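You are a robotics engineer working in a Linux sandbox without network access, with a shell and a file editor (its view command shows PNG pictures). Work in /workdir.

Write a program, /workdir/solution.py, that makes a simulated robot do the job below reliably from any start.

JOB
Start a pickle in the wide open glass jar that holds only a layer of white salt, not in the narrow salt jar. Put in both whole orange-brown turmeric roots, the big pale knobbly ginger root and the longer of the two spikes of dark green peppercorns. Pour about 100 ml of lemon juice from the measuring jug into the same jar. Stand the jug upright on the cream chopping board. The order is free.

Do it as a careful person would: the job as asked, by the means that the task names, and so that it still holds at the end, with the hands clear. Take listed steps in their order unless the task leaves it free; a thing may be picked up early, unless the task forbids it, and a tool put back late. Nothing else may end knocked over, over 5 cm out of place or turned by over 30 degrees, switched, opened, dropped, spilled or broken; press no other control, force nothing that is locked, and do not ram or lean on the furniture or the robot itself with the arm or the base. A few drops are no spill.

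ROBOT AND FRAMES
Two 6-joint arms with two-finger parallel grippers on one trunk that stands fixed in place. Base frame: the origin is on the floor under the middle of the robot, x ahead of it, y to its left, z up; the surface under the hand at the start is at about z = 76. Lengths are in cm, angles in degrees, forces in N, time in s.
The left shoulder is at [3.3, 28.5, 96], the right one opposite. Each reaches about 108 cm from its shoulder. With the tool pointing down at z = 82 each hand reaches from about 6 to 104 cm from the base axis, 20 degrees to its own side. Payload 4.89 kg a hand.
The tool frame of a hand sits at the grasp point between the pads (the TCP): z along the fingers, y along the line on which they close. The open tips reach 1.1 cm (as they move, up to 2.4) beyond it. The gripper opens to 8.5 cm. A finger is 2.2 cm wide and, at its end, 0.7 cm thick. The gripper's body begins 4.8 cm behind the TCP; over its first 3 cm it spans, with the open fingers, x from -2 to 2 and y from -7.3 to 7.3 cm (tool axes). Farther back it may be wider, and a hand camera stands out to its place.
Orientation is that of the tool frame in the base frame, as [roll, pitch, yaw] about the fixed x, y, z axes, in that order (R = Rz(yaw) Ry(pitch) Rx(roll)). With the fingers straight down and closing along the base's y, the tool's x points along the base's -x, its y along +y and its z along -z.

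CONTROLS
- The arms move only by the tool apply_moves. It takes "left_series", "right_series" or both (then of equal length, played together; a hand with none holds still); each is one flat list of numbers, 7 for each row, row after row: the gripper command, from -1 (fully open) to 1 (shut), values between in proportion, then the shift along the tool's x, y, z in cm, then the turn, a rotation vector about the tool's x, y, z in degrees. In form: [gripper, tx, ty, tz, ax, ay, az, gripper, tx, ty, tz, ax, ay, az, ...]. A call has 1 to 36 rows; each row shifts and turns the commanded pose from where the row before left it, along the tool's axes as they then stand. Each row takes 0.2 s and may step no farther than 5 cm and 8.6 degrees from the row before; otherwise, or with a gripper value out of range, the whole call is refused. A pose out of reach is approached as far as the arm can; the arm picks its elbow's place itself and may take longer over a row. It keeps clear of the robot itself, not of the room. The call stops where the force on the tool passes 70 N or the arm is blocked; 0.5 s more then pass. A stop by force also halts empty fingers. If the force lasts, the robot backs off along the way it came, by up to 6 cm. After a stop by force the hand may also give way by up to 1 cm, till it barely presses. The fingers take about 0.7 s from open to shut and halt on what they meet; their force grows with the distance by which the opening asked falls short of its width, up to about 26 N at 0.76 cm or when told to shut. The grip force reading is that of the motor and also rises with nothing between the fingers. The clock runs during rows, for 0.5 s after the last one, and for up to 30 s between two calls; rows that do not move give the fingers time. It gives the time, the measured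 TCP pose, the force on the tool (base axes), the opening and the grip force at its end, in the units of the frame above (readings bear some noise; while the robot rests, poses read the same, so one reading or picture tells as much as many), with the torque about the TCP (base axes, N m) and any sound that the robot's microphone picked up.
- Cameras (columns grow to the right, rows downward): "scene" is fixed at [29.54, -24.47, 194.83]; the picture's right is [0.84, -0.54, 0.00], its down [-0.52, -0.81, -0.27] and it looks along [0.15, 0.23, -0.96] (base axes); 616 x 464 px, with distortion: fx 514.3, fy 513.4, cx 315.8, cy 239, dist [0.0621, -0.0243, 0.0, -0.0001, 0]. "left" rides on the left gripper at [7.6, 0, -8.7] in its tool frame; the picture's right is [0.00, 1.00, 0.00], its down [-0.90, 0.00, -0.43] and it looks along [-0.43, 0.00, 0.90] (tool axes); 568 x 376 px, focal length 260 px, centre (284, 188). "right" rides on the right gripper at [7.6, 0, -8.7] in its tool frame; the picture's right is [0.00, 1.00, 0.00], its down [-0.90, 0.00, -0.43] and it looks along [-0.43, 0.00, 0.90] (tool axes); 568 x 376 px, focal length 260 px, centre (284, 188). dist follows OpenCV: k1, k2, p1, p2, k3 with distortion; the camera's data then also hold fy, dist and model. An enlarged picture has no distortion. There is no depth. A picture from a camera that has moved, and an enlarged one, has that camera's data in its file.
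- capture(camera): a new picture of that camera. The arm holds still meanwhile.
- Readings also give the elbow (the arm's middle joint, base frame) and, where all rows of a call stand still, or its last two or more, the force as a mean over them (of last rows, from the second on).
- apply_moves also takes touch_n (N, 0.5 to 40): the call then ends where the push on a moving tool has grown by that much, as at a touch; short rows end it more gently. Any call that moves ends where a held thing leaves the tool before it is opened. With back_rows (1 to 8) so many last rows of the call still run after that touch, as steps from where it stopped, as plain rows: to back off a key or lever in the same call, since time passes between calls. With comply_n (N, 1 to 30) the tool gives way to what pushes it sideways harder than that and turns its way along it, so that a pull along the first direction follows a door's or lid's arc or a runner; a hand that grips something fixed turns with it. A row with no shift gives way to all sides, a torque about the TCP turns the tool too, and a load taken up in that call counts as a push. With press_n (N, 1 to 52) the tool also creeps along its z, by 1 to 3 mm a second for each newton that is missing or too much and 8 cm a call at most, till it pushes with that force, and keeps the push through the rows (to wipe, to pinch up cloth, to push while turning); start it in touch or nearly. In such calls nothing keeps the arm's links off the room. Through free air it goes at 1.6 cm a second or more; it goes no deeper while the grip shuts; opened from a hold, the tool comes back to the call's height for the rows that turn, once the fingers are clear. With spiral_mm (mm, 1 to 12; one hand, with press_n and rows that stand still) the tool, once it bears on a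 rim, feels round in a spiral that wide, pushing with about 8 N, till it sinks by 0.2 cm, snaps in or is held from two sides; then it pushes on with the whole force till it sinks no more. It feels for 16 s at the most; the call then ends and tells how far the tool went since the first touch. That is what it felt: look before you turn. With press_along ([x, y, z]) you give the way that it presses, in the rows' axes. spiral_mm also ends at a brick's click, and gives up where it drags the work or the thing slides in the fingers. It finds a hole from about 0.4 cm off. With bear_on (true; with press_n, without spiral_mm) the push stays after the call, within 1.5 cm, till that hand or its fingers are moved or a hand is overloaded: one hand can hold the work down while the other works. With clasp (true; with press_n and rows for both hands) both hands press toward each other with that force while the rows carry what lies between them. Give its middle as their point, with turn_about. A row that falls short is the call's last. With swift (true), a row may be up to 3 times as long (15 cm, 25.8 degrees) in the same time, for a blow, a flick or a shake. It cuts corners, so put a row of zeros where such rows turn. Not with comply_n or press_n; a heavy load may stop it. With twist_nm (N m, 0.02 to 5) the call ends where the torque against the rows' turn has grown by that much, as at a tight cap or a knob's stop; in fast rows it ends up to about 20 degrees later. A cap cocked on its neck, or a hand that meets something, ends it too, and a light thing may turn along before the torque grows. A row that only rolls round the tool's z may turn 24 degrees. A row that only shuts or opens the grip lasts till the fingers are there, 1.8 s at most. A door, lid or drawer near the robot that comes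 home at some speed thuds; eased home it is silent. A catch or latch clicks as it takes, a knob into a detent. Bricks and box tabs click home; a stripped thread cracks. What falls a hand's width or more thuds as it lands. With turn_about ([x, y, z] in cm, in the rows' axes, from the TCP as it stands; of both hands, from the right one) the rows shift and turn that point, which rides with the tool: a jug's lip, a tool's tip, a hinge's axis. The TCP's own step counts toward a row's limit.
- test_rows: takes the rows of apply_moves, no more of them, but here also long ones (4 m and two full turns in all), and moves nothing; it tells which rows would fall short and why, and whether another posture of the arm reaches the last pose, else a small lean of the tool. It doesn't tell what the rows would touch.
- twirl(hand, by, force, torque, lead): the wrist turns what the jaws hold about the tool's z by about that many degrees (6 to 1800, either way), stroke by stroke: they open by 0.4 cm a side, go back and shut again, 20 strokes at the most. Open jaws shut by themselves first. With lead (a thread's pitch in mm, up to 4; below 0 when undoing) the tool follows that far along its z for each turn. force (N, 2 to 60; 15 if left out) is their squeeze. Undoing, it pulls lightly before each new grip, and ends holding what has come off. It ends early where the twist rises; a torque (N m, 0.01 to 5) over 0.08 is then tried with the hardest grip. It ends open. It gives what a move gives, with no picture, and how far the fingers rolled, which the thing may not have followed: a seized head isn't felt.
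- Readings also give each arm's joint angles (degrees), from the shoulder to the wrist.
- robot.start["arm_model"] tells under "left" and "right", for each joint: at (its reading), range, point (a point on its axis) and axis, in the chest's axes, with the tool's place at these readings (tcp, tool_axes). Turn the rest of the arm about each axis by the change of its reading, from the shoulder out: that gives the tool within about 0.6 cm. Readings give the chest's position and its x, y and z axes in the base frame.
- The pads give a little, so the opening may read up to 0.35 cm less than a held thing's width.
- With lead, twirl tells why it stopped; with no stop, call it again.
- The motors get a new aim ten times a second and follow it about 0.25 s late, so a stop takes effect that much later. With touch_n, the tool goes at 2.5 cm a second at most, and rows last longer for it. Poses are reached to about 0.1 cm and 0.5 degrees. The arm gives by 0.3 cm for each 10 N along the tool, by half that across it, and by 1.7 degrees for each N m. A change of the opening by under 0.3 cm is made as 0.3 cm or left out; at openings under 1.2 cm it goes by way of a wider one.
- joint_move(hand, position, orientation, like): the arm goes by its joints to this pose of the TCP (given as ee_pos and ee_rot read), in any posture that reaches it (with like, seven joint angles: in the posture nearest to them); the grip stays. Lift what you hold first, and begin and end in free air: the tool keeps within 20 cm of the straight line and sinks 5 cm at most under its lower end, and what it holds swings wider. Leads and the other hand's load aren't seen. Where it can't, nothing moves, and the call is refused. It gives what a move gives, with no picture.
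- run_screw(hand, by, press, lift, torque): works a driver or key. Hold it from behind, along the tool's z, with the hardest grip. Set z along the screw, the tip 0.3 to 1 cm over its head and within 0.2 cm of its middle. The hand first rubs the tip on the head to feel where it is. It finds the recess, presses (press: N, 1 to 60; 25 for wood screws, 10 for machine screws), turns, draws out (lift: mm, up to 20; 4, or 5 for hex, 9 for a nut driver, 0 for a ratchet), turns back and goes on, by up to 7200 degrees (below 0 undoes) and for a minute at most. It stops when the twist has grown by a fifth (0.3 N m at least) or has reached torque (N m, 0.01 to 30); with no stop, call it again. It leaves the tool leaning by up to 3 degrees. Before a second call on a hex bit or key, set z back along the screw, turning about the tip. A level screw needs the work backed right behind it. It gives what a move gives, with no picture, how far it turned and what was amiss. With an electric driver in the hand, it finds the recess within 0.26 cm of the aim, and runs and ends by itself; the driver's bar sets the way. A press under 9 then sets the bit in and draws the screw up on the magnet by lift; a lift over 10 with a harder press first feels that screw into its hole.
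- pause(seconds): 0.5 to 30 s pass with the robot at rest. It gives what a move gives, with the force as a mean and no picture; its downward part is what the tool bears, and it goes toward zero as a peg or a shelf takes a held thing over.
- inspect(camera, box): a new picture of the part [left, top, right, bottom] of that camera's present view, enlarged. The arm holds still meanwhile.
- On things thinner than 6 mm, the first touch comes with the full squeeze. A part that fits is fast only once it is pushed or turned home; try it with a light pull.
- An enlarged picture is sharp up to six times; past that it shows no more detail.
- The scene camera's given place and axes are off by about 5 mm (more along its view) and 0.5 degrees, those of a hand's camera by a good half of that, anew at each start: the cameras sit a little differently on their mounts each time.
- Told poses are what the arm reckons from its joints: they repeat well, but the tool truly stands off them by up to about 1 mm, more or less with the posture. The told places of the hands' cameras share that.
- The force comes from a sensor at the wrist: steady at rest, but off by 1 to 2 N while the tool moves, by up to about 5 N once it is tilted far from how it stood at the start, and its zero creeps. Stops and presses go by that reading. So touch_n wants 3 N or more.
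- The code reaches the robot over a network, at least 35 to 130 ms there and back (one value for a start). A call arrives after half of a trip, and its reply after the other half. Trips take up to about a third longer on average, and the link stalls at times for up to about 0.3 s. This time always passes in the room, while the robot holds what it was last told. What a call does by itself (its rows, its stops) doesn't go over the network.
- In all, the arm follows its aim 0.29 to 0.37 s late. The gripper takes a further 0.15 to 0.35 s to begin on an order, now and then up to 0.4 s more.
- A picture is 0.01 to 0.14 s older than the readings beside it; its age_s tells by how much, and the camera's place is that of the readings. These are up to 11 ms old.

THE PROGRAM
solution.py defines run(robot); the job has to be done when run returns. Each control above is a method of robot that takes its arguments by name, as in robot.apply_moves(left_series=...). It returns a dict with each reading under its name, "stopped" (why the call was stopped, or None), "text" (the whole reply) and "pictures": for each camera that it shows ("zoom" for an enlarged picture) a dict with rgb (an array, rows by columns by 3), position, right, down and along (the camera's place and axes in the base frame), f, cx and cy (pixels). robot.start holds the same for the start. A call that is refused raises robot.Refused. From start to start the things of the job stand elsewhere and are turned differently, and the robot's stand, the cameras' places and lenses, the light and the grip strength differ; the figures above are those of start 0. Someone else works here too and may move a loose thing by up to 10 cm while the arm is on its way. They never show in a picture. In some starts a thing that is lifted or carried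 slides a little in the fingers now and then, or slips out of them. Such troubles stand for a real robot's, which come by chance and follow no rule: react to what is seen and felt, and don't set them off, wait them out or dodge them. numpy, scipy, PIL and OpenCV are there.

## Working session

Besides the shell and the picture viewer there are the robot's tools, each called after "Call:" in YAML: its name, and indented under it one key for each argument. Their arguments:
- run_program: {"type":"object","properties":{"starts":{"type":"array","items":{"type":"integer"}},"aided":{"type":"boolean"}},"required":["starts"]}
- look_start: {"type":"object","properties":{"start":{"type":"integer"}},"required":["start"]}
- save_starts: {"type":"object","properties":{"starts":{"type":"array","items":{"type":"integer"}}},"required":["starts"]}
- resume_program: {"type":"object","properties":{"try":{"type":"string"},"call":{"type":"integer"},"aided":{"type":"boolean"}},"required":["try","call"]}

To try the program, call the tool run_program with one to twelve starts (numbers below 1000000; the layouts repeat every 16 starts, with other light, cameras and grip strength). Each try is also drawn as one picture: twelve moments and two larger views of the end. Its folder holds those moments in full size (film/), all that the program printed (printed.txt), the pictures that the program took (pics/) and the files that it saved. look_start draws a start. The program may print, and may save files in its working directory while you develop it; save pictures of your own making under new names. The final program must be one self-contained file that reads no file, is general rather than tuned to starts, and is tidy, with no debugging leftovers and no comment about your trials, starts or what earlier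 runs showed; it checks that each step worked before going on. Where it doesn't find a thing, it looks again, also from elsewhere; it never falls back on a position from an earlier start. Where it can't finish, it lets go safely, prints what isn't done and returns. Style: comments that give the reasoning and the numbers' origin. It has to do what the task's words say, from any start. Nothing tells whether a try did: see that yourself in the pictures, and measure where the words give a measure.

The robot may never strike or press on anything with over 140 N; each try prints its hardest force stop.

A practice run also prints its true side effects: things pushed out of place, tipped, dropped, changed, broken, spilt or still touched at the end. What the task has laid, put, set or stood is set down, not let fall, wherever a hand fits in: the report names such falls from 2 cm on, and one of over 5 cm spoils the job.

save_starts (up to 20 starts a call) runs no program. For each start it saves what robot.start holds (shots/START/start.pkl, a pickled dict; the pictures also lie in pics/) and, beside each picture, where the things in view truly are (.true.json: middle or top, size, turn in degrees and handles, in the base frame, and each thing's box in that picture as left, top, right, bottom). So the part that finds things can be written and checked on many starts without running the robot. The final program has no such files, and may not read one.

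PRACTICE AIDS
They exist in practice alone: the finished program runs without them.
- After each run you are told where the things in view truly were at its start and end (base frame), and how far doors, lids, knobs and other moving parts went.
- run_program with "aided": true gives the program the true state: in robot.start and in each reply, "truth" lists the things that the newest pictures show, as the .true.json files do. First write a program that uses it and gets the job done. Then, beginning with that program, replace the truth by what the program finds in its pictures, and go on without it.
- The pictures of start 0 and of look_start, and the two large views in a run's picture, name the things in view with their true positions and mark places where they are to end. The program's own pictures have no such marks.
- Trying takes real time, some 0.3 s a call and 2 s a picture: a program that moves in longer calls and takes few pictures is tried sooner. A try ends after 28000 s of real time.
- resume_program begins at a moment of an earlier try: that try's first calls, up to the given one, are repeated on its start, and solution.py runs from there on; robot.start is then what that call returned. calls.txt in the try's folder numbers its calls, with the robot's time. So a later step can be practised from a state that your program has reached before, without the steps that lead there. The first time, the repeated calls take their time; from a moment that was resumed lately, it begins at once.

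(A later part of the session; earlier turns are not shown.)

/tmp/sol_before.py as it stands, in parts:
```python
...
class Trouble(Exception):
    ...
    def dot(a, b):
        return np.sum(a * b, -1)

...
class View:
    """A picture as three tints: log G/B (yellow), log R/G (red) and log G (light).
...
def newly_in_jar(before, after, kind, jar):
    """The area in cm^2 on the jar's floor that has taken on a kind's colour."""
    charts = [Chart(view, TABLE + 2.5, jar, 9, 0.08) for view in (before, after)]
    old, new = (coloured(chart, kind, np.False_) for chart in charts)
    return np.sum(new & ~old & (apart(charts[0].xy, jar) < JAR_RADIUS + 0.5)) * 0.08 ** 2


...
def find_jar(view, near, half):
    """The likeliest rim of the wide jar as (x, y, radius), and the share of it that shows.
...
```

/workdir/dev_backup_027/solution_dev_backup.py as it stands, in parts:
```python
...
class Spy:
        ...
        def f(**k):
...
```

```bash
cd /workdir && for s in 99 97; do echo == $s; cat runs/035_start$s/printed.txt; ls runs/035_start$s/pics/*.png | xargs -n1 basename | tr '\n' ' '; echo; done; sed -n 1180,1420p solution.py
```

```text
== 99
Trouble: the turmeric does not show in the jar.
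Trouble: the turmeric is nowhere in sight.
Trouble: the turmeric is nowhere in sight.
Trouble: the turmeric is nowhere in sight.
Trouble: the turmeric is nowhere in sight.
Trouble: the turmeric is nowhere in sight.
Not done: the second turmeric root into the jar.
000_left.png 000_right.png 000_scene.png 004_scene.png 008_zoom.png 011_zoom.png 015_zoom.png 021_zoom.png 025_zoom.png 028_zoom.png 032_right.png 038_left.png 048_zoom.png 058_zoom.png 062_left.png 066_left.png 076_zoom.png 086_zoom.png 091_scene.png 094_zoom.png 098_zoom.png 101_left.png 104_scene.png 107_left.png 111_left.png 114_left.png 119_right.png 122_right.png 125_right.png 129_right.png 133_scene.png 136_zoom.png 139_zoom.png 142_scene.png 145_left.png 148_left.png 152_left.png 156_right.png 160_right.png 163_right.png 166_right.png 169_scene.png 172_zoom.png 175_zoom.png 178_left.png 182_left.png 191_zoom.png 200_zoom.png 204_right.png 208_right.png 217_zoom.png 226_zoom.png 229_zoom.png 231_zoom.png 235_left.png 245_zoom.png 254_left.png 264_zoom.png 267_zoom.png 270_left.png 279_zoom.png 288_left.png 297_zoom.png 301_zoom.png 303_zoom.png 305_zoom.png 307_left.png 309_scene.png 312_left.png 315_left.png 318_left.png 322_right.png 325_right.png 329_right.png 332_right.png 336_scene.png 339_zoom.png 342_zoom.png 344_scene.png 347_left.png 350_left.png 353_left.png 357_right.png 360_right.png 363_right.png 367_right.png 370_scene.png 373_zoom.png 376_zoom.png 378_scene.png 381_left.png 384_left.png 387_left.png 391_right.png 394_right.png 397_right.png 400_right.png 
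== 97
Trouble: the turmeric does not show in the jar.
Done; 99 ml of juice were poured.
000_left.png 000_right.png 000_scene.png 004_scene.png 008_zoom.png 011_zoom.png 015_zoom.png 021_zoom.png 025_zoom.png 029_zoom.png 032_right.png 036_right.png 047_zoom.png 057_zoom.png 062_scene.png 066_zoom.png 069_zoom.png 073_left.png 079_right.png 090_zoom.png 099_zoom.png 103_right.png 106_right.png 116_zoom.png 125_zoom.png 128_right.png 132_right.png 141_zoom.png 150_zoom.png 154_right.png 158_left.png 167_zoom.png 176_zoom.png 180_zoom.png 182_zoom.png 185_left.png 193_zoom.png 208_zoom.png 210_zoom.png 214_left.png 221_zoom.png 236_zoom.png 238_zoom.png 240_zoom.png 242_zoom.png 244_left.png 249_right.png 258_right.png 267_zoom.png 270_zoom.png 272_right.png 
            for _ in range(3):
                found = self.hover_over(place, z, distance) and self.sight(kind, place)
                if not found:
                    break
                thing, seen_at = found
                if kind not in glass or apart(seen_at, place) < 3:
                    return thing
                place = seen_at     # glass is measured well only from straight above
        raise Trouble(f"the {kind} is nowhere in sight")

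    def sight(self, kind, place):
        """From where the hand is: the thing near a place and where it is, or None."""
        hand = self.hand
        if kind == "jar":
            for box in (around(place, JAR_RIM), None):
                self.jar_view = self.arms.look(hand, self.load, box)
                ring, share = find_jar(self.jar_view, place, MOVED)
                # What lies this far to the side is looked at again from above.
                if share > PLAIN_RIM or (share > FAINT_RIM and apart(ring, place) > 3):
                    return ring, ring[:2]
        elif kind == "jug":
            for box in (around(place, TABLE + JUG_RIM), None):
                view = self.arms.look(hand, None, box)
                jug = find_jug(view, place, MOVED, TABLE)
                if jug and self.board.covers(jug.foot[:2]):
                    jug = find_jug(view, jug.foot, 3, BOARD_TOP)
                if jug:
                    return jug, jug.foot[:2]
        else:
            view = self.arms.look(hand, self.load)
            board = find_board(view, place if kind == "board" else self.board.centre, MOVED)
            if kind == "board":
                return board and (board, board.centre)
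            self.board = board or self.board
            for solid in self.solids(view, kind, place, MOVED + 2):
                self.salt_jars = find_salt_jars(view, solid.centre, self.board)
                return solid, solid.centre
        return None

    def align_camera(self, hand):
        """Two looks at the jar, with the wrist turned as far between them as it can be."""
        def turn(a, b):
            return abs(wrap(a[5] - b[5]))

        poses = self.look_poses(hand, at_height(self.jar, JAR_RIM), JAR_LOOK)
        pairs = [pair for pair in product(poses, poses) if turn(*pair) > 110]
        now, looks = self.arms.pose[hand], []
        for pose in min(pairs, default=(), key=lambda pair: turn(now, pair[0]) - 2 * turn(*pair)):
            self.travel(hand, pose)
            found = self.sight("jar", self.jar)
            if found:
                looks.append((axes_of(self.arms.pose[hand]), self.jar_view.position, found[0]))
                self.jar = found[1]
        shift = camera_error(looks) if len(looks) == 2 else None
        if shift is not None and np.linalg.norm(shift) < 1.5:    # else the jar moved in between
            self.arms.camera_shift[hand] = shift
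            self.jar = self.jar + (looks[1][0] @ shift)[:2]

    def survey(self):
        """Find the board, the jar and the jug, and take hints of the rest."""
        for hand in HANDS:
            self.hand = hand
            self.park()
        view = self.arms.scene()
        self.bystanders = find_pickle_jars(view, WORK_CENTRE, WORK_HALF)
        self.board = find_board(view, WORK_CENTRE, WORK_HALF) or self.search("board")
        for kind, last in (("jar", self.jar), ("jug", self.jug and self.jug.foot[:2])):
            self.hints[kind] = [] if last is None else [last]
            self.hints[kind] += self.guesses(view, kind, WORK_CENTRE, WORK_HALF)
        self.jar = self.search("jar")[:2]
        for hand in sorted(HANDS, key=lambda hand: hand != self.hand):
            if hand not in self.arms.camera_shift:
                self.align_camera(hand)
        self.jug = self.search("jug")
        for kind in THICKNESS:
            seen = self.guesses(view, kind, WORK_CENTRE, WORK_HALF)
            self.hints[kind] = seen + [place for place in self.hints.get(kind, [])
                                       if all(apart(place, other) > 8 for other in seen)]


# ----------------------------------------------------------------------------- the job

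# A jug that slides in the fingers tips up to 2.5 degrees farther, which is worth 27 ml. Juice
# cannot be taken back, so the first pour aims that much under 110 ml and is then topped up.
FIRST_ML = 83.0
ENOUGH_ML = 90.0    # a top-up of less than 10 ml would be no more than a dribble


class Job(Cell):
    """The steps. Each raises Trouble if a check fails, and may be begun again after recover."""

    def __init__(self, robot):
        super().__init__(robot)
        self.surveyed = False
        self.taken_from = None      # the pick or the standing jug, to undo it by
        self.full = None            # millilitres in the jug before any were poured
        self.poured = 0.0
        self.has_poured = False

    # ---- roots and spike

    def put_in(self, kind):
        self.take(kind)
        try:
            self.lower_into_jar(kind)
        except Trouble:
            self.hints[kind].insert(0, self.taken_from.grasp[:2] if self.holding() else
                                    self.arms.pose[self.hand][:2])
            raise

    def holding(self):
        return self.load is not None and self.arms.gap(self.hand) > 0.4

    def choose_pick(self, solid):
        """One of the best pinches; of the poorer ones only if something is in their way."""
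        ways, obstacles = pinches(solid), self.obstacles() + self.salt_jars
        for some in (ways[:240], ways[240:1800:3]):
            for pick in plan_picks(solid, some, self.arms.pose, obstacles)[:40]:
                way = plan_lowering(pick.hand, pick.load, self.jar, self.obstacles(jar=False))
                if way and self.can_visit(pick.hand, pick.hover) and self.route(
                        pick.hand, pick.hover, jar_look(pick.hand, self.jar, way[3]), pick.load):
                    return pick
        raise Trouble(f"no hand can take the {solid.kind} to the jar")

    def take(self, kind):
        arms, solid = self.arms, self.search(kind)
        self.hints[kind].insert(0, solid.centre)
        for _ in range(5):      # plan anew after each look, till the hand is where it starts
            pick = self.choose_pick(solid)
            if alike(arms.pose[pick.hand], pick.hover, 2.5, 25):
                break
            arms.opening[pick.hand] = OPEN
            self.travel(pick.hand, pick.hover)
            found = self.sight(kind, solid.centre)
            if found:
                self.hints[kind].pop(0)
            solid = found[0] if found else self.search(kind)
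            self.hints[kind].insert(0, solid.centre)
        else:
            raise Trouble(f"the {kind} is not where it was after each look")
        hand = pick.hand
        arms.opening[hand] = pick.opening
        arms.line(hand, pick.hover)
        arms.line(hand, pick.grasp, 0.5, touch=5)
        if arms.pose[hand][2] > pick.grasp[2] + 0.5:
            raise Trouble(f"the fingers met something above the {kind}")
        arms.set_fingers(hand, 0)
        self.load, self.taken_from = pick.load, pick
        self.load.width = arms.gap(hand)
        # A poor grip shows within the first 2 cm, from where the thing has no far to fall.
        for pose in (raised(pick.grasp, 1.5), pick.hover):
            if not arms.line(hand, pose, 1.5) or not self.holding():
                raise Trouble(f"the {kind} did not come up with the hand")
        if kind != "turmeric" and abs(arms.gap(hand) - self.load.width) > 0.5:
            raise Trouble(f"the {kind} turned in the fingers")
        self.load.width = arms.gap(hand)
        self.hints[kind].pop(0)

    def see_jar_again(self):
        """True if the jar is where it was thought to be; either way that is now known."""
        found = self.sight("jar", self.jar)
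        if not found:
            raise Trouble("the jar is not in sight")
        before, self.jar = self.jar, found[1]
        return apart(before, self.jar) < 2.0

    def lower_into_jar(self, kind):
        arms, hand, load = self.arms, self.hand, self.load
        for _ in range(3):
            way = plan_lowering(hand, load, self.jar, self.obstacles(jar=False))
            if way is None:
                raise Trouble(f"the {hand} hand does not reach into the jar")
            look = jar_look(hand, self.jar, way[3])
            self.travel(hand, look)
            if self.see_jar_again():
                break
        else:
            raise Trouble("the jar is not where it was after each look")
        before = self.jar_view
        over, low = lowering_poses(load, self.jar, *way[1:])
        self.travel(hand, over)
        # A touch near the end is the fingers on the rim or the thing on the others: it is in.
        arms.line(hand, low, 0.5, touch=4)
        inside = arms.pose[hand][2] < low[2] + 1.5
        if inside and self.holding():
            arms.set_fingers(hand, arms.gap(hand) + LET_GO)
            self.load = None
        arms.line(hand, over)
        if self.holding():
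            raise Trouble(f"the {kind} met the jar's rim")
        self.load = None
        arms.set_fingers(hand, OPEN)
        self.travel(hand, look)
        self.see_jar_again()
        if newly_in_jar(before, self.jar_view, kind, self.jar) < SOLID_SIZE[kind][0] / 4:
            raise Trouble(f"the {kind} does not show in the jar")

    # ---- the jug

    def jug_gets(self, hand, hold, start, goal):
        carried = jug_load(hold).with_hand()
        return find_route(hand, start, goal, carried, self.obstacles(jug=False), upright=True)

    def choose_stand(self, hand, hold, start):
        """The best (cost, standing jug) on the board to which there is a way, or None."""
        for cost, stand in plan_stands(hand, hold, self.board, self.obstacles(jug=False))[:12]:
            if self.jug_gets(hand, hold, start, board_peek(stand, hold)):
                return cost, stand
        return None

    def choose_pour(self, hand, hold, start):
        """The best (cost, heading of the spout) to which there is a way, or None. It costs
        extra if the jug would have to change hands to get to the board afterwards."""
        last_tilt = max(pour_tilts(self.full, WANTED_ML)) + 6
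        pours = plan_pours(hand, hold, self.jar, last_tilt, self.obstacles(False, False))
        options = []
        for cost, spout in pours[:5]:
            peek = jar_peek(self.jar, spout, hold)
            if self.jug_gets(hand, hold, start, peek):
                onward = self.choose_stand(hand, hold, peek)
                options.append((cost + min(onward[0] if onward else 30, 30), spout))
        return min(options, default=None)

    def choose_hold(self, purpose):
        """The hand and hold that suit a purpose best: choose_pour or choose_stand."""
        options = []
        for hand, hold in product(HANDS, holds(self.jug)):
            grasp = hand_on(self.jug, hold)
            poses = np.linspace(grasp, raised(grasp, ABOVE_HOLD), 3)
            spare = slack(hand, *poses)
            free = room(hand, poses, hand_points(JUG_OPENING), self.obstacles(jug=False)).min()
            way = spare > 1 and free > 0.8 and purpose(hand, hold, raised(grasp, 3))
            if way:
                options.append((max(20 - spare, 0) + 5 * max(4 - free, 0) + way[0], hand, hold))
        if not options:
            raise Trouble("no hand can take the jug where it has to go")
        return min(options, key=lambda option: option[0])[1:]

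    def find_standing_jug(self):
        """Measure the jug from above, and with that how much has been poured. Just set down,
        it may rock and its juice swing, so two looks in a row have to agree."""
```

View /workdir/runs/035_start99/film.png

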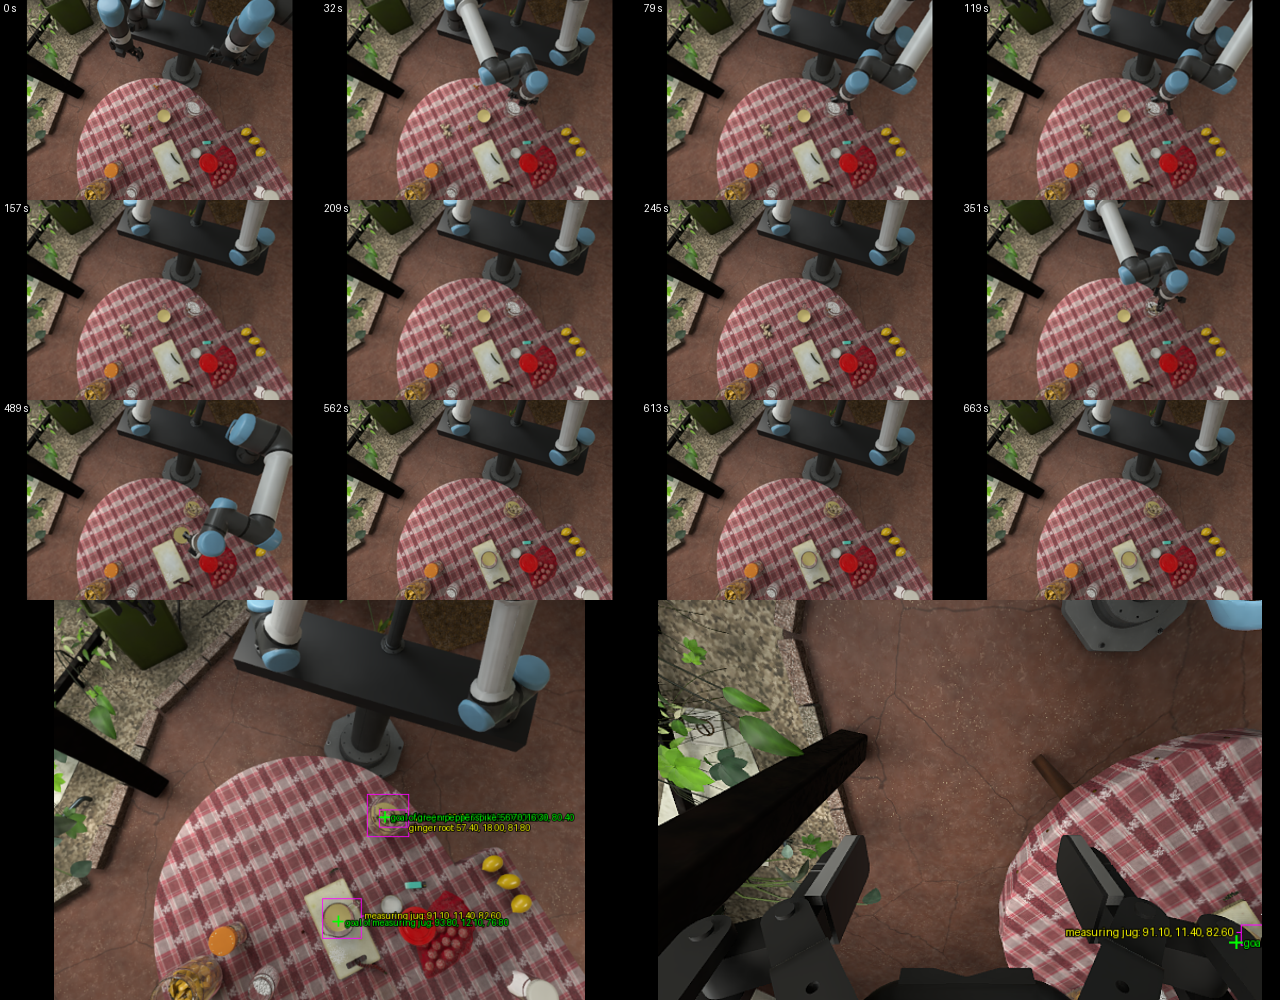

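```bash
cd /workdir && cat dev/pm.py; python3 dev/pm.py runs/035_start99 48,58,76,86,191,200 3; cp dev/m.png dev/m99.png; python3 dev/pm.py runs/035_start97 47,57,90,99,116,125 3; cp dev/m.png dev/m97.png; grep -n "def newly_in_jar" -A32 solution.py; sed -n 1520,1608p solution.py
```

```text
import sys,glob,cv2,numpy as np
d=sys.argv[1]; ids=sys.argv[2].split(','); cols=int(sys.argv[3]) if len(sys.argv)>3 else 4
ims=[]
for i in ids:
    f=glob.glob(f'{d}/pics/{int(i):03d}_*.png')[0]; im=cv2.imread(f); w=1600//cols; im=cv2.resize(im,(w,int(w*376/568)),interpolation=cv2.INTER_AREA)
    cv2.putText(im,f.split('/')[-1][:-4],(4,16),0,0.55,(0,255,255),2); ims.append(im)
while len(ims)%cols: ims.append(np.zeros_like(ims[0]))
cv2.imwrite('/workdir/dev/m.png',np.vstack([np.hstack(ims[i:i+cols]) for i in range(0,len(ims),cols)]))
442:def newly_in_jar(before, after, kind, jar):
443-    """The area in cm^2 on the jar's floor that has taken on a kind's colour."""
444-    charts = [Chart(view, TABLE + 2.5, jar, 9, 0.08) for view in (before, after)]
445-    old, new = (coloured(chart, kind, np.False_) for chart in charts)
446-    return np.sum(new & ~old & (apart(charts[0].xy, jar) < JAR_RADIUS + 0.5)) * 0.08 ** 2
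447-
448-
449-def find_juice(view, centre, half):
450-    """Rough places of the jug, from the pale yellow disc in it (lemons are far yellower)."""
451-    chart = Chart(view, TABLE + 5, centre, half + 6, 0.25)
452-    mask = (chart.yellow > 0.3) & (chart.yellow < 0.65) & (chart.red < 0.15) & (chart.light > -0.6)
453-    blobs = chart.blobs(chart.morph(mask, cv2.MORPH_OPEN, 3.0), 20, 110)
454-    return [chart.xy[blob].mean(0) for blob in sorted(blobs, key=np.sum, reverse=True)]
455-
456-
457-def find_salt(view, centre, half, board):
458-    """Rough places of jars with salt, the widest white patch first."""
459-    chart = Chart(view, TABLE + 1, centre, half + 6, 0.25)
460-    white = (np.abs(chart.red) < 0.09) & (np.abs(chart.yellow) < 0.08) & (chart.light > -0.6)
461-    white &= ~board.covers(chart.xy, 1.0)
462-    solid = chart.morph(chart.morph(white, cv2.MORPH_CLOSE, 0.6), cv2.MORPH_OPEN, 4.0)
463-    blobs = [blob for blob in chart.blobs(solid, 20, 120)
464-             if np.mean(chart.checks[chart.halo(blob, 3.0)]) > 0.15]
465-    return [chart.xy[blob].mean(0) for blob in sorted(blobs, key=np.sum, reverse=True)]
466-
467-
468-def find_salt_jars(view, centre, board):
469-    """Those close to a place, as cylinders to keep off. Salt is grainy, a white lid is not."""
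470-    return [(*place, 5.0, TABLE + 12.5) for place in find_salt(view, centre, 12, board)
471-            if np.nanstd(Chart(view, TABLE + 1, place, 1.5, 0.08).light) > 0.1]
472-
473-
474-def find_pickle_jars(view, centre, half):
        pose = hand_on(stand, self.hold)
        self.travel(hand, raised(pose, 3))
        touched = not arms.line(hand, raised(pose, -1), 0.15, touch=4)
        if not touched or not -0.5 < arms.pose[hand][2] - pose[2] < 2.5:
            arms.line(hand, raised(pose, 3), 0.5)
            raise Trouble("the jug did not touch down where it should")
        # The fingers open bit by bit, so that the jug settles between the pads.
        for opening in (JUG_GAP + 0.35, JUG_GAP + 0.8, JUG_OPENING):
            arms.set_fingers(hand, opening)
        self.load = self.hold = None
        self.jug = stand
        arms.line(hand, raised(pose, ABOVE_HOLD), 1.0)

    def jug_is_on_board(self):
        self.find_standing_jug()
        self.board = find_board(self.arms.look(self.hand), self.board.centre, MOVED) or self.board
        return self.board.covers(self.jug.foot[:2], -4.0)       # the radius of its foot

    def stand_jug(self):
        if self.jug_is_on_board():
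            return
        self.take_jug(self.choose_stand)
        stand = self.bring_over_board()
        if stand is None:
            raise Trouble("the jug cannot be brought over the board")
        self.set_jug_down(stand)
        if not self.jug_is_on_board():
            raise Trouble("the jug does not stand wholly on the board")

    # ---- when a step fails

    def recover(self):
        """Put back what is still held, and draw the hand up into free air."""
        arms, hand = self.arms, self.hand
        if hand is None:
            return
        if self.holding() and self.hold is not None:
            self.set_jug_down(self.taken_from)
        elif self.holding():
            if apart(arms.pose[hand], self.taken_from.grasp) > 1:
                self.travel(hand, self.taken_from.hover)
            arms.line(hand, raised(self.taken_from.grasp, 0.1), 0.5, touch=4)
        self.load = self.hold = None
        if arms.opening[hand] == 0:
            arms.set_fingers(hand, arms.gap(hand) + 2.5)
        low = to_base(arms.pose[hand], hand_points(OPEN))[:, 2].min()
        arms.line(hand, raised(arms.pose[hand], np.clip(JAR_RIM + 1 - low, 0, 9)))

    def attempt(self, step, *arguments):
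        """Try a step a few times; after a failure, let go and look over the table again."""
        for _ in range(3):
            try:
                if not self.surveyed:
                    self.recover()
                    self.survey()
                    self.surveyed = True
                step(*arguments)
                return True
            except (Trouble, self.arms.robot.Refused) as trouble:
                print(f"Trouble: {trouble}.")
                self.surveyed = False
        return False

    def withdraw(self):
        """Let go of whatever is held and park; False if that did not work."""
        try:
            self.recover()
            self.park()
        except (Trouble, self.arms.robot.Refused) as trouble:
            print(f"Trouble: {trouble}.")
            return False
        return True


def run(robot):
    job = Job(robot)
    # The solids go in first, so that they splash nothing; the big ginger last, so that each
    # of the others can be seen to have arrived.
    steps = [("the first turmeric root into the jar", job.put_in, "turmeric"),
             ("the second turmeric root into the jar", job.put_in, "turmeric"),
             ("the long pepper spike into the jar", job.put_in, "spike"),
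             ("the ginger root into the jar", job.put_in, "ginger"),
             ("100 ml of juice into the jar", job.pour),
             ("the jug onto the board", job.stand_jug)]
    for _ in range(2):      # what failed may work later: the jug may have been in its way
        steps = [step for step in steps if not job.attempt(*step[1:])]
    undone = [step[0] for step in steps] + ([] if job.withdraw() else ["the hands clear"])
    print("Not done: " + "; ".join(undone) + "." if undone else
          f"Done; {job.poured:.0f} ml of juice were poured.")
```

View /workdir/dev/m99.png

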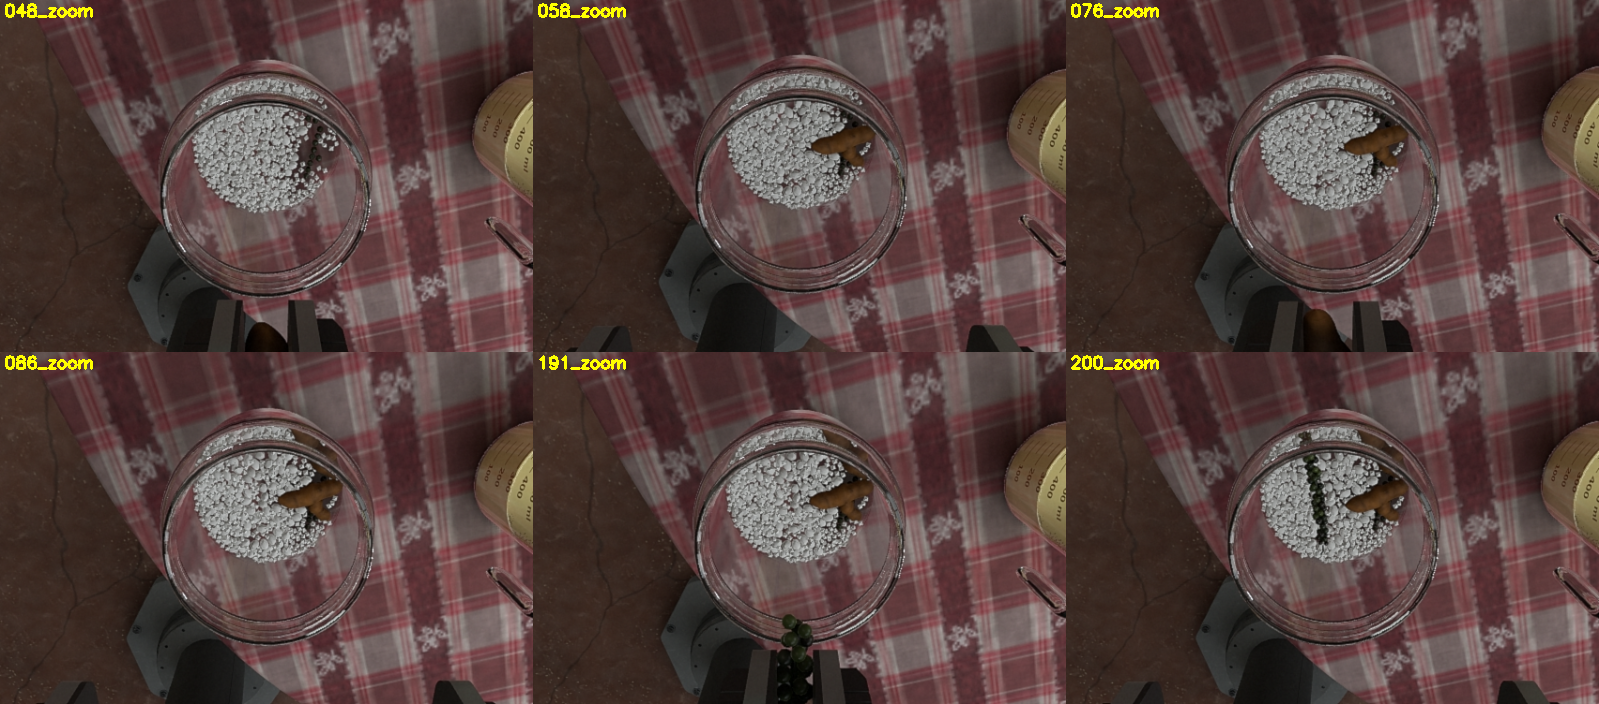

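View /workdir/dev/m97.png

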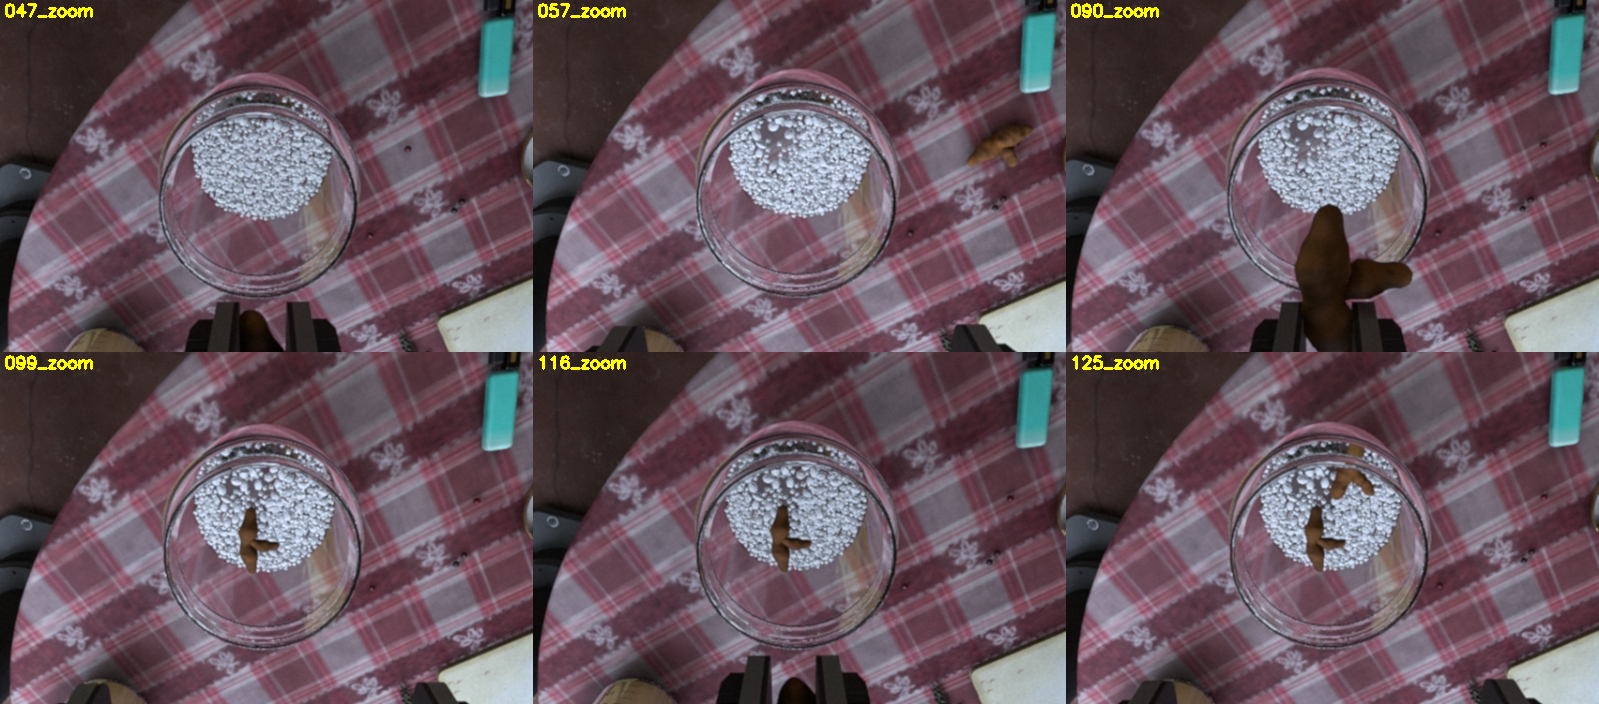

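```bash
cd /workdir && grep -n "^def coloured" -B2 -A28 solution.py; grep -n "^class Chart" -A62 solution.py; grep -n "^def jar_look" -A16 solution.py; grep -n "def look_poses" -A32 solution.py; grep -n "JAR_LOOK\b\|SOLID_SIZE =\|JAR_RADIUS\b.*=" solution.py | head; ls dev | tr '\n' ' '; cat dev/jars.py
```

```text
399-
400-
401:def coloured(chart, kind, on_board):
402-    """Where a chart has the colour of a kind. The board is as yellow as ginger, but greener."""
403-    yellow, red, light = chart.yellow, chart.red, chart.light
404-    if kind == "turmeric":
405-        mask = (yellow > 0.33) & (red > 0.17)
406-    elif kind == "spike":
407-        mask = (chart.dip(light - yellow, 2.6) > 0.5) & (red < 0.14) & (yellow > 0.08)
408-    else:
409-        mask = (yellow > 0.11) & (yellow < 0.45) & (red < 0.2) & (~on_board | (red > 0.06))
410-    # Nothing is as yellow as a lemon, but its shaded edge passes for any of the three.
411-    mask &= ~chart.morph(chart.morph(yellow > 1.0, cv2.MORPH_OPEN, 2.0), cv2.MORPH_DILATE, 3.0)
412-    return chart.morph(chart.morph(mask, cv2.MORPH_CLOSE, 0.4), cv2.MORPH_OPEN, 0.4)
413-
414-
415-def find_solids(view, kind, centre, half, board):
416-    """The things of a kind that lie on the cloth or the board, nearest to centre first."""
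417-    height = TABLE + THICKNESS[kind] / 2
418-    chart = Chart(view, height, centre, half + 6, 0.08 if half < 30 else 0.2)
419-    on_board = board.covers(view.slide(chart.xy, height, BOARD_TOP), 0.3)
420-    mask = coloured(chart, kind, on_board)
421-    roots = coloured(chart, "turmeric", on_board) | coloured(chart, "ginger", on_board)
422-    roots = chart.morph(roots, cv2.MORPH_OPEN, 0.8)
423-    smallest, largest, shortest, longest = SOLID_SIZE[kind]
424-    if half > 20:       # from afar, thin ends blur into the cloth
425-        smallest, shortest = 0.6 * smallest, 0.75 * shortest
426-    found = []
427-    for blob in chart.blobs(mask, smallest, largest):
428-        points = chart.xy[blob]
429-        length = 2 * cv2.minEnclosingCircle(points.astype(np.float32))[1]
313:class Chart:
314-    """A view redrawn as seen from straight above, true to scale at one height."""
315-
316-    def __init__(self, view, z, centre, half, cell):
317-        steps = np.arange(-half, half + cell / 2, cell)
318-        self.xy = np.stack(np.meshgrid(steps, steps, indexing="ij"), -1) + centre[:2]
319-        self.cell = cell
320-        self.yellow, self.red, self.light = cv2.split(view.sample(at_height(self.xy, z)))
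321-        self.seen = np.isfinite(self.light)
322-        self.checks = (self.red - self.yellow > 0.27) & (self.red - self.yellow < 0.8)
323-
324-    def disc(self, diameter):
325-        size = 2 * max(round(diameter / self.cell / 2), 1) + 1
326-        return cv2.getStructuringElement(cv2.MORPH_ELLIPSE, (size, size))
327-
328-    def morph(self, mask, operation, diameter):
329-        return cv2.morphologyEx(mask.astype(np.uint8), operation, self.disc(diameter)) > 0
330-
331-    def dip(self, values, width):
332-        """How far values lie under their surroundings, in patches up to a width."""
333-        values = np.where(self.seen, values, np.float32(-9))
334-        return cv2.morphologyEx(values, cv2.MORPH_BLACKHAT, self.disc(width)) * self.seen
335-
336-    def blobs(self, mask, smallest, largest):
337-        """The connected patches of a mask whose area in cm^2 lies in a range."""
338-        count, labels, stats, _ = cv2.connectedComponentsWithStats(mask.astype(np.uint8))
339-        return [labels == i for i in range(1, count)
340-                if smallest < stats[i, cv2.CC_STAT_AREA] * self.cell ** 2 < largest]
341-
342-    def halo(self, blob, width):
343-        return self.morph(blob, cv2.MORPH_DILATE, 2 * width) & ~blob
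344-
345-
346-def correlate(values, kernel):
347-    return cv2.filter2D(np.float32(values), -1, kernel, borderType=cv2.BORDER_CONSTANT)
348-
349-
350-@dataclass
351-class Board:
352-    centre: np.ndarray
353-    yaw: float
354-
355-    def covers(self, xy, margin=0.0):
356-        local = (xy - self.centre) @ heading(np.array([self.yaw, self.yaw + 90])).T
357-        return np.all(np.abs(local) < np.array(BOARD_SIZE) / 2 + margin, axis=-1)
358-
359-
360-@dataclass
361-class Solid:
362-    """A root or the spike, lying: its area as seen from above and what it lies on."""
363-    kind: str
364-    points: np.ndarray
365-    thick: np.ndarray       # which of the points belong to the body, not to a thin shoot
366-    floor: float
367-    neighbours: np.ndarray  # points of the roots close by
368-
369-    @property
370-    def centre(self):
371-        return self.points.mean(0)
372-
373-
374-def find_board(view, centre, half):
375-    """Match a pale rectangle with cloth round it. Hidden parts count neither way, and what
690:def jar_look(hand, jar, yaw):
691-    return look_pose(hand, at_height(jar, JAR_RIM), yaw, JAR_LOOK)
692-
693-
694-def pinches(solid):
695-    """Ways to pinch a lying thing from above, as (cost, place, yaw, lean, width), best first.
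696-
697-    The pads should meet it opposite each other, across its body: pressed between thin tips
698-    it pops out. Its width should change little just beside them. Long things are taken by
699-    an end, so that they can hang. The open fingers should not come down on a neighbour.
700-    """
701-    pad, beside, overhang, found = 22, 4, 6, []          # in strips of 1 mm
702-    for yaw in range(-180, 180, 10):
703-        frame = heading(np.array([yaw, yaw + 90]))
704-        ahead, across = ((solid.points - solid.centre) @ frame.T).T
705-        others = (solid.neighbours - solid.centre) @ frame.T
706-        strip = np.round((ahead - ahead.min()) * 10).astype(int) + beside + overhang
1119:    def look_poses(self, hand, point, distance):
1120-        poses = [look_pose(hand, point, yaw, distance) for yaw in range(-180, 180, 20)]
1121-        return [pose for pose in poses if slack(hand, pose) > 3
1122-                and room(hand, pose[None], hand_points(OPEN), self.obstacles()).min() > 2]
1123-
1124-    def hover_over(self, place, z, distance):
1125-        """Bring an empty hand over a point, the one at work if it reaches well; or say no."""
1126-        options = [(np.hypot(*pose[3:5]) + 0.05 * abs(wrap(pose[5] - self.arms.pose[hand][5]))
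1127-                    + 12 * (hand != self.hand) + 0.1 * apart(place, SHOULDER[hand]), hand, pose)
1128-                   for hand in HANDS
1129-                   for pose in self.look_poses(hand, at_height(place[:2], z), distance)]
1130-        for _, hand, pose in sorted(options, key=lambda option: option[0]):
1131-            if self.can_visit(hand, pose):
1132-                self.arms.opening[hand] = OPEN
1133-                self.travel(hand, pose)
1134-                return True
1135-        return False
1136-
1137-    def behind_glass(self, view, solid):
1138-        """Whether a thing is seen in or through a jar or the jug, where colours mislead."""
1139-        sight = np.linspace(at_height(solid.centre, solid.floor), view.position, 200)
1140-        return any(np.any((apart(sight, [x, y]) < radius) & (sight[:, 2] < top))
1141-                   for x, y, radius, top in self.obstacles())
1142-
1143-    def solids(self, view, kind, centre, half):
1144-        return [solid for solid in find_solids(view, kind, centre, half, self.board)
1145-                if not self.behind_glass(view, solid)]
1146-
1147-    def guesses(self, view, kind, centre, half):
1148-        """Places where a view from afar suggests a thing of a kind."""
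1149-        if kind == "board":
1150-            return [board.centre for board in [find_board(view, centre, half)] if board]
1151-        if kind == "jar":
22:JAR_RADIUS, JAR_MOUTH, JAR_RIM = 6.05, 5.05, TABLE + 15.2   # outside, inside the neck, top
397:SOLID_SIZE = {"turmeric": (3.5, 14, 3.5, 7.5), "spike": (3.5, 17, 6.3, 12),
680:JAR_LOOK = 13.0     # from the rim: as near as shows the whole jar
691:    return look_pose(hand, at_height(jar, JAR_RIM), yaw, JAR_LOOK)
1177:        glass = {"jar": (JAR_RIM, JAR_LOOK), "jug": (TABLE + JUG_RIM, 14)}
1224:        poses = self.look_poses(hand, at_height(self.jar, JAR_RIM), JAR_LOOK)
apptest.py base.py closestat.py dips.py e1.py e2.py e3.py e4.py e5.py exp1.py exp2.py exp3.py exp4.py exp5.py exp6.py falsetest.py fdata.py final.py final_027.py final_032.py flow.py gingerstat.py held.py held2.py held3.py inhand.py jars.py joblib.py jugcheck.py kin_test.py lib.py m.png m1.png m97.png m99.png mk.sh mont.py p1_head.py p2_kin.py p3_vis.py p4_glass.py p5_plan.py p6_arms.py p7_job.py pickcmp.py plantest.py pm.py pourdata.py pourtest.py replay78.py replay78b.py replay90.py ringshow.py ringstat.pkl ringstat.py routetest.py salttest.py scenetest.py sheet.py shim.py solution_dev_backup.py spiketest.py t.py t2.py t3.py turmtest.py tv.py vis0.py vm.py import sys,glob,json,cv2,numpy as np
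sys.path.insert(0,'/workdir'); import solution as S
# last view of the jar with an empty hand before the jug is taken
ims=[]
for d in sys.argv[1:]:
    fs=sorted(f for f in glob.glob(d+'/pics/*_zoom.png'))
    best=None
    for f in fs:
        c=json.load(open(f[:-3]+'json'))
        if c['position'][2]>112.6 and c['position'][2]<113.6: best=f
    im=cv2.imread(best); h,w=im.shape[:2]; im=im[:, (w-h)//2:(w+h)//2]; im=cv2.resize(im,(400,400),interpolation=cv2.INTER_AREA)
    cv2.putText(im,d[-7:]+' '+best.split('/')[-1][:3],(4,16),0,0.55,(0,255,255),2); ims.append(im)
while len(ims)%4: ims.append(np.zeros_like(ims[0]))
cv2.imwrite('/workdir/dev/m1.png',np.vstack([np.hstack(ims[i:i+4]) for i in range(0,len(ims),4)]))
```

```bash
cd /workdir && head -60 runs/035_start99/calls.txt | cut -c1-160; cat runs/035_start99/pics/086_zoom.json; grep -n "^class View" -A45 solution.py
```

```text
1 3.0 s apply_moves
2 5.8 s apply_moves
3 5.9 s capture
4 9.9 s apply_moves
5 11.1 s pause
6 11.2 s inspect
7 12.5 s apply_moves
8 13.6 s pause
9 13.7 s inspect
10 19.4 s apply_moves
11 20.6 s pause
12 20.7 s inspect
13 26.6 s apply_moves
14 31.2 s apply_moves
15 32.4 s pause
16 32.5 s inspect
17 38.2 s apply_moves
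18 39.3 s pause
19 39.5 s inspect
20 41.6 s apply_moves
21 42.9 s pause
22 43.0 s inspect
23 45.5 s apply_moves
24 46.6 s pause
25 46.9 s capture
26 53.7 s apply_moves
27 58.6 s apply_moves
28 59.7 s pause
29 59.8 s capture
30 62.8 s apply_moves
31 67.5 s apply_moves
32 69.3 s apply_moves
33 70.3 s apply_moves
34 72.3 s apply_moves
35 79.3 s apply_moves
36 80.5 s pause
37 80.6 s inspect
38 82.7 s apply_moves
39 86.7 s apply_moves
40 88.5 s apply_moves
41 90.1 s apply_moves
42 92.1 s apply_moves
43 93.7 s apply_moves
44 94.8 s pause
45 95.0 s inspect
46 97.7 s apply_moves
47 98.9 s pause
48 99.0 s capture
49 101.8 s apply_moves
50 102.9 s pause
51 103.0 s capture
52 106.1 s apply_moves
53 110.7 s apply_moves
54 112.5 s apply_moves
55 113.8 s apply_moves
56 115.8 s apply_moves
57 119.2 s apply_moves
58 120.3 s pause
59 120.4 s inspect
60 122.3 s apply_moves
{"position": [63.19, 20.13, 112.9], "right": [0.5011, -0.8653, 0.0031], "down": [-0.7828, -0.4518, 0.4278], "along": [-0.3689, -0.2168, -0.9038], "f": 490.2, "cx": 286.8, "cy": 272.0, "age_s": 0.034}266:class View:
267-    """A picture as three tints: log G/B (yellow), log R/G (red) and log G (light).
268-
269-    The tints count from white. The cloth's red checks serve as the reference, which takes
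270-    out the light and the camera's colour cast: they are 0.42 redder than white, 0.04 less
271-    yellow and 0.65 darker. What is out of sight or behind the fingers reads NaN.
272-    """
273-
274-    def __init__(self, picture, hidden=()):
275-        self.camera = picture
276-        self.position = np.asarray(picture["position"], float)
277-        self.rgb = picture["rgb"].astype(np.float32)
278-        red, green, blue = cv2.split(np.log(cv2.GaussianBlur(self.rgb, (0, 0), 0.7) + 4))
279-        self.tints = np.dstack([green - blue, red - green, green])
280-        pinkness = red - 2 * green + blue
281-        checks = (pinkness > 0.27) & (pinkness < 0.8) & (green > 3.2)
282-        if checks.mean() > 0.01:
283-            self.tints -= np.median(self.tints[checks], axis=0) - np.float32([-0.04, 0.42, -0.65])
284-        blind = np.zeros(green.shape, np.uint8)
285-        for points in hidden:
286-            cv2.fillConvexPoly(blind, cv2.convexHull(self.pixels(points).astype(np.int32)), 1)
287-        self.tints[blind > 0] = np.nan
288-
289-    def pixels(self, points):
290-        camera, offset = self.camera, points - self.position
291-        depth = np.maximum(offset @ camera["along"], 0.5)
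292-        x, y = offset @ camera["right"] / depth, offset @ camera["down"] / depth
293-        if camera.get("dist") is not None:
294-            k1, k2, p1, p2, k3 = camera["dist"]
295-            r2 = np.minimum(x * x + y * y, 1.5)
296-            k = 1 + r2 * (k1 + r2 * (k2 + r2 * k3))
297-            x, y = (x * k + 2 * p1 * x * y + p2 * (r2 + 2 * x * x),
298-                    y * k + 2 * p2 * x * y + p1 * (r2 + 2 * y * y))
299-        return np.stack([camera["f"] * x + camera["cx"],
300-                         camera.get("fy", camera["f"]) * y + camera["cy"]], -1)
301-
302-    def sample(self, points):
303-        """The tints at a two-dimensional array of points."""
304-        where = (self.pixels(points) - 0.5).astype(np.float32)
305-        return cv2.remap(self.tints, where, None, cv2.INTER_LINEAR, borderValue=(np.nan,) * 3)
306-
307-    def slide(self, xy, z_from, z_to):
308-        """Where the line of sight through a point passes another height."""
309-        eye = self.position
310-        return eye[:2] + (xy - eye[:2]) * (eye[2] - z_to) / (eye[2] - z_from)
311-
```

```bash
cd /workdir && cat > dev/droptest.py <<'EOF'
"""all before/after pairs of jar looks in the runs: how well does the arrival check score?"""
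import sys,glob,json,pickle,cv2,numpy as np,os
sys.path.insert(0,'/workdir'); import solution as S
def load(f):
    c=json.load(open(f[:-3]+'json')); c={k:(np.array(v) if isinstance(v,list) else v) for k,v in c.items()}
    c['rgb']=cv2.imread(f)[...,::-1].copy(); return c
out=[]
for d in sorted(glob.glob('runs/0[23]*_start*')):
    fs=sorted(glob.glob(d+'/pics/*_zoom.png'))
    cs=[json.load(open(f[:-3]+'json')) for f in fs]
    k=0
    for i in range(len(fs)-1):
        a,b=cs[i],cs[i+1]
        na,nb=[int(os.path.basename(f)[:3]) for f in fs[i:i+2]]
        if np.linalg.norm(np.subtract(a['position'],b['position']))<0.4 and 7<=nb-na<=13 and np.dot(a['right'],b['right'])>0.999:
            va,vb=S.View(load(fs[i])),S.View(load(fs[i+1]))
            p=np.array(b['position']); al=np.array(b['along'])
            guess=(p+al*(S.JAR_RIM-p[2])/al[2])[:2]
            ring,share=S.find_jar(vb,guess,6)
            if share<S.FAINT_RIM: continue
            sc={kind:S.newly_in_jar(va,vb,kind,ring[:2]) for kind in S.THICKNESS}
            out.append((d,fs[i],fs[i+1],ring[:2],sc,k)); k+=1
pickle.dump(out,open('dev/drops.pkl','wb'))
print(len(out))
EOF
time python3 dev/droptest.py; python3 - <<'EOF'
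import pickle,numpy as np
o=pickle.load(open('/workdir/dev/drops.pkl','rb'))
import collections
by=collections.defaultdict(list)
for r in o: by[r[0]].append(r)
for d,rs in by.items():
    if d>='runs/027': print(d[5:],' | '.join('%s t%.1f s%.1f g%.1f'%(r[2][-12:-9],r[4]['turmeric'],r[4]['spike'],r[4]['ginger']) for r in rs[:6]))
EOF
```

```text
219
027_start64 059 t3.9 s0.1 g0.3 | 088 t4.3 s0.0 g0.1 | 116 t0.1 s5.9 g5.4 | 142 t0.2 s13.8 g33.2
027_start65 057 t2.8 s0.5 g0.7 | 085 t6.6 s0.2 g0.5 | 112 t0.4 s6.6 g5.8 | 138 t0.9 s9.7 g34.2
027_start68 058 t6.4 s0.2 g0.1 | 085 t4.5 s0.0 g0.0 | 113 t1.1 s6.5 g4.9 | 140 t1.0 s8.3 g27.1
027_start69 059 t6.3 s0.2 g0.0 | 087 t6.8 s0.0 g0.0 | 115 t0.4 s6.0 g6.1 | 142 t3.5 s9.2 g35.9
027_start70 058 t6.7 s0.3 g0.4 | 086 t5.8 s0.5 g0.4 | 136 t0.3 s6.9 g6.5 | 161 t5.1 s8.6 g31.6
027_start78 058 t0.0 s0.2 g0.4 | 096 t4.3 s0.1 g0.3 | 181 t0.7 s5.7 g5.4 | 228 t2.5 s13.1 g23.7 | 329 t6.1 s3.8 g1.8
030_start78 058 t4.3 s0.0 g0.2 | 086 t6.1 s0.0 g0.2 | 115 t0.4 s6.0 g6.2 | 168 t2.3 s6.6 g19.2
031_start56 058 t6.5 s0.2 g0.3 | 086 t5.5 s0.6 g1.0 | 112 t0.2 s5.3 g5.2 | 139 t1.2 s9.0 g38.1
031_start57 056 t5.6 s0.1 g0.0 | 085 t6.6 s0.3 g0.2 | 113 t0.1 s6.5 g6.0 | 139 t1.5 s7.2 g35.3
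031_start58 061 t5.8 s0.3 g0.3 | 091 t5.6 s0.3 g0.6 | 117 t0.6 s8.1 g7.8 | 143 t1.3 s16.5 g37.6
031_start59 056 t7.0 s0.1 g0.2 | 086 t3.1 s0.0 g0.0 | 112 t0.2 s5.5 g4.8 | 138 t0.6 s7.1 g28.4
031_start60 058 t5.9 s0.3 g0.8 | 086 t5.3 s0.6 g0.9 | 114 t0.5 s5.8 g5.5 | 141 t2.9 s6.8 g23.6
031_start61 056 t2.7 s1.6 g0.7 | 086 t7.3 s0.7 g0.2 | 112 t0.6 s7.5 g6.5 | 140 t2.0 s15.6 g32.3
031_start62 058 t2.7 s0.7 g0.3 | 086 t7.0 s0.6 g0.2 | 113 t0.7 s6.6 g6.2 | 140 t3.5 s6.6 g23.7
031_start78 058 t6.1 s0.0 g0.3 | 086 t6.2 s0.0 g0.3 | 115 t0.4 s6.3 g5.8 | 142 t0.2 s12.6 g34.8
032_start80 059 t5.4 s0.0 g0.3 | 086 t7.2 s0.0 g0.0 | 113 t0.4 s6.3 g6.2 | 139 t1.3 s17.8 g32.9
032_start81 057 t3.5 s1.2 g0.9 | 085 t7.1 s0.3 g0.3 | 112 t0.4 s8.1 g7.1 | 138 t1.4 s8.7 g30.1
032_start82 056 t6.8 s0.3 g0.4 | 083 t4.0 s0.1 g0.2 | 110 t0.3 s6.3 g6.1 | 137 t2.5 s14.8 g40.9
032_start83 058 t6.3 s0.6 g0.3 | 086 t4.5 s0.1 g0.3 | 113 t0.8 s4.3 g3.9
032_start84 059 t4.2 s0.3 g0.2 | 114 t2.6 s5.6 g4.4 | 141 t5.6 s13.3 g36.6
032_start85 058 t7.0 s0.1 g0.4 | 085 t7.5 s0.7 g0.4 | 113 t0.4 s5.0 g4.4 | 140 t0.3 s6.0 g25.4
032_start86 058 t6.5 s0.5 g0.3 | 086 t4.2 s0.3 g0.0 | 112 t0.4 s3.8 g3.4 | 138 t3.0 s17.0 g35.2
032_start87 055 t1.8 s0.9 g0.9 | 084 t4.7 s0.0 g0.9 | 111 t0.3 s5.7 g5.4 | 137 t0.9 s10.1 g23.6
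033_start88 058 t5.5 s0.0 g0.2 | 086 t3.0 s0.1 g0.0 | 113 t0.2 s5.8 g5.5 | 140 t3.0 s13.6 g31.6
033_start89 056 t6.5 s0.0 g0.0 | 086 t5.1 s0.0 g0.2 | 114 t0.2 s4.6 g4.6 | 140 t6.2 s13.8 g21.3
033_start90 059 t1.7 s0.6 g1.0 | 161 t0.1 s3.0 g2.8 | 186 t1.6 s14.5 g36.4 | 263 t3.6 s5.7 g3.3
033_start91 058 t6.7 s0.1 g0.1 | 085 t5.1 s0.0 g0.0 | 111 t0.3 s6.3 g5.7 | 137 t2.2 s8.0 g23.5
033_start92 058 t6.6 s0.4 g0.1 | 086 t6.5 s0.0 g0.1 | 114 t0.4 s7.6 g7.1 | 141 t1.3 s11.4 g36.9
033_start93 058 t3.2 s1.5 g1.6 | 088 t2.1 s1.0 g0.9 | 114 t0.1 s6.0 g5.4 | 142 t0.4 s11.6 g33.5
033_start94 058 t4.7 s0.0 g0.1 | 086 t6.0 s0.1 g0.1 | 115 t1.4 s6.7 g6.0 | 142 t0.7 s1.9 g17.0
033_start95 058 t4.7 s0.1 g0.2 | 086 t5.3 s0.1 g0.1 | 114 t1.6 s5.8 g5.1 | 140 t2.8 s16.3 g34.3
035_start100 058 t6.9 s0.0 g0.0 | 085 t5.8 s0.2 g0.1 | 113 t0.8 s5.2 g5.0 | 140 t3.3 s8.6 g35.3
035_start101 058 t3.1 s0.3 g0.4 | 086 t5.3 s0.1 g0.1 | 114 t0.3 s6.0 g5.3 | 141 t0.1 s12.5 g18.4
035_start106 058 t5.0 s0.5 g0.0 | 086 t6.8 s0.1 g0.5 | 115 t0.6 s7.0 g7.0 | 141 t1.0 s14.0 g33.4
035_start122 058 t6.7 s0.1 g0.1 | 114 t5.2 s0.0 g0.1 | 140 t0.7 s6.8 g6.2 | 165 t1.4 s15.9 g34.4
035_start96 065 t6.6 s0.1 g0.3 | 094 t3.1 s0.1 g0.7 | 122 t0.1 s7.1 g6.1 | 192 t2.8 s9.2 g35.0
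035_start97 057 t0.0 s0.0 g0.2 | 099 t5.2 s0.0 g0.1 | 125 t4.2 s0.0 g0.1 | 150 t0.3 s3.1 g2.7 | 176 t0.9 s9.5 g35.7
035_start98 065 t6.4 s0.0 g0.0 | 093 t5.5 s0.0 g0.0 | 119 t0.2 s6.1 g6.1 | 147 t4.7 s13.1 g35.5
035_start99 058 t6.9 s0.2 g0.2 | 086 t0.8 s0.0 g0.0 | 200 t0.7 s5.4 g4.7 | 226 t0.4 s6.3 g24.6
real	0m55.093s
user	0m50.624s
sys	0m3.148s
```

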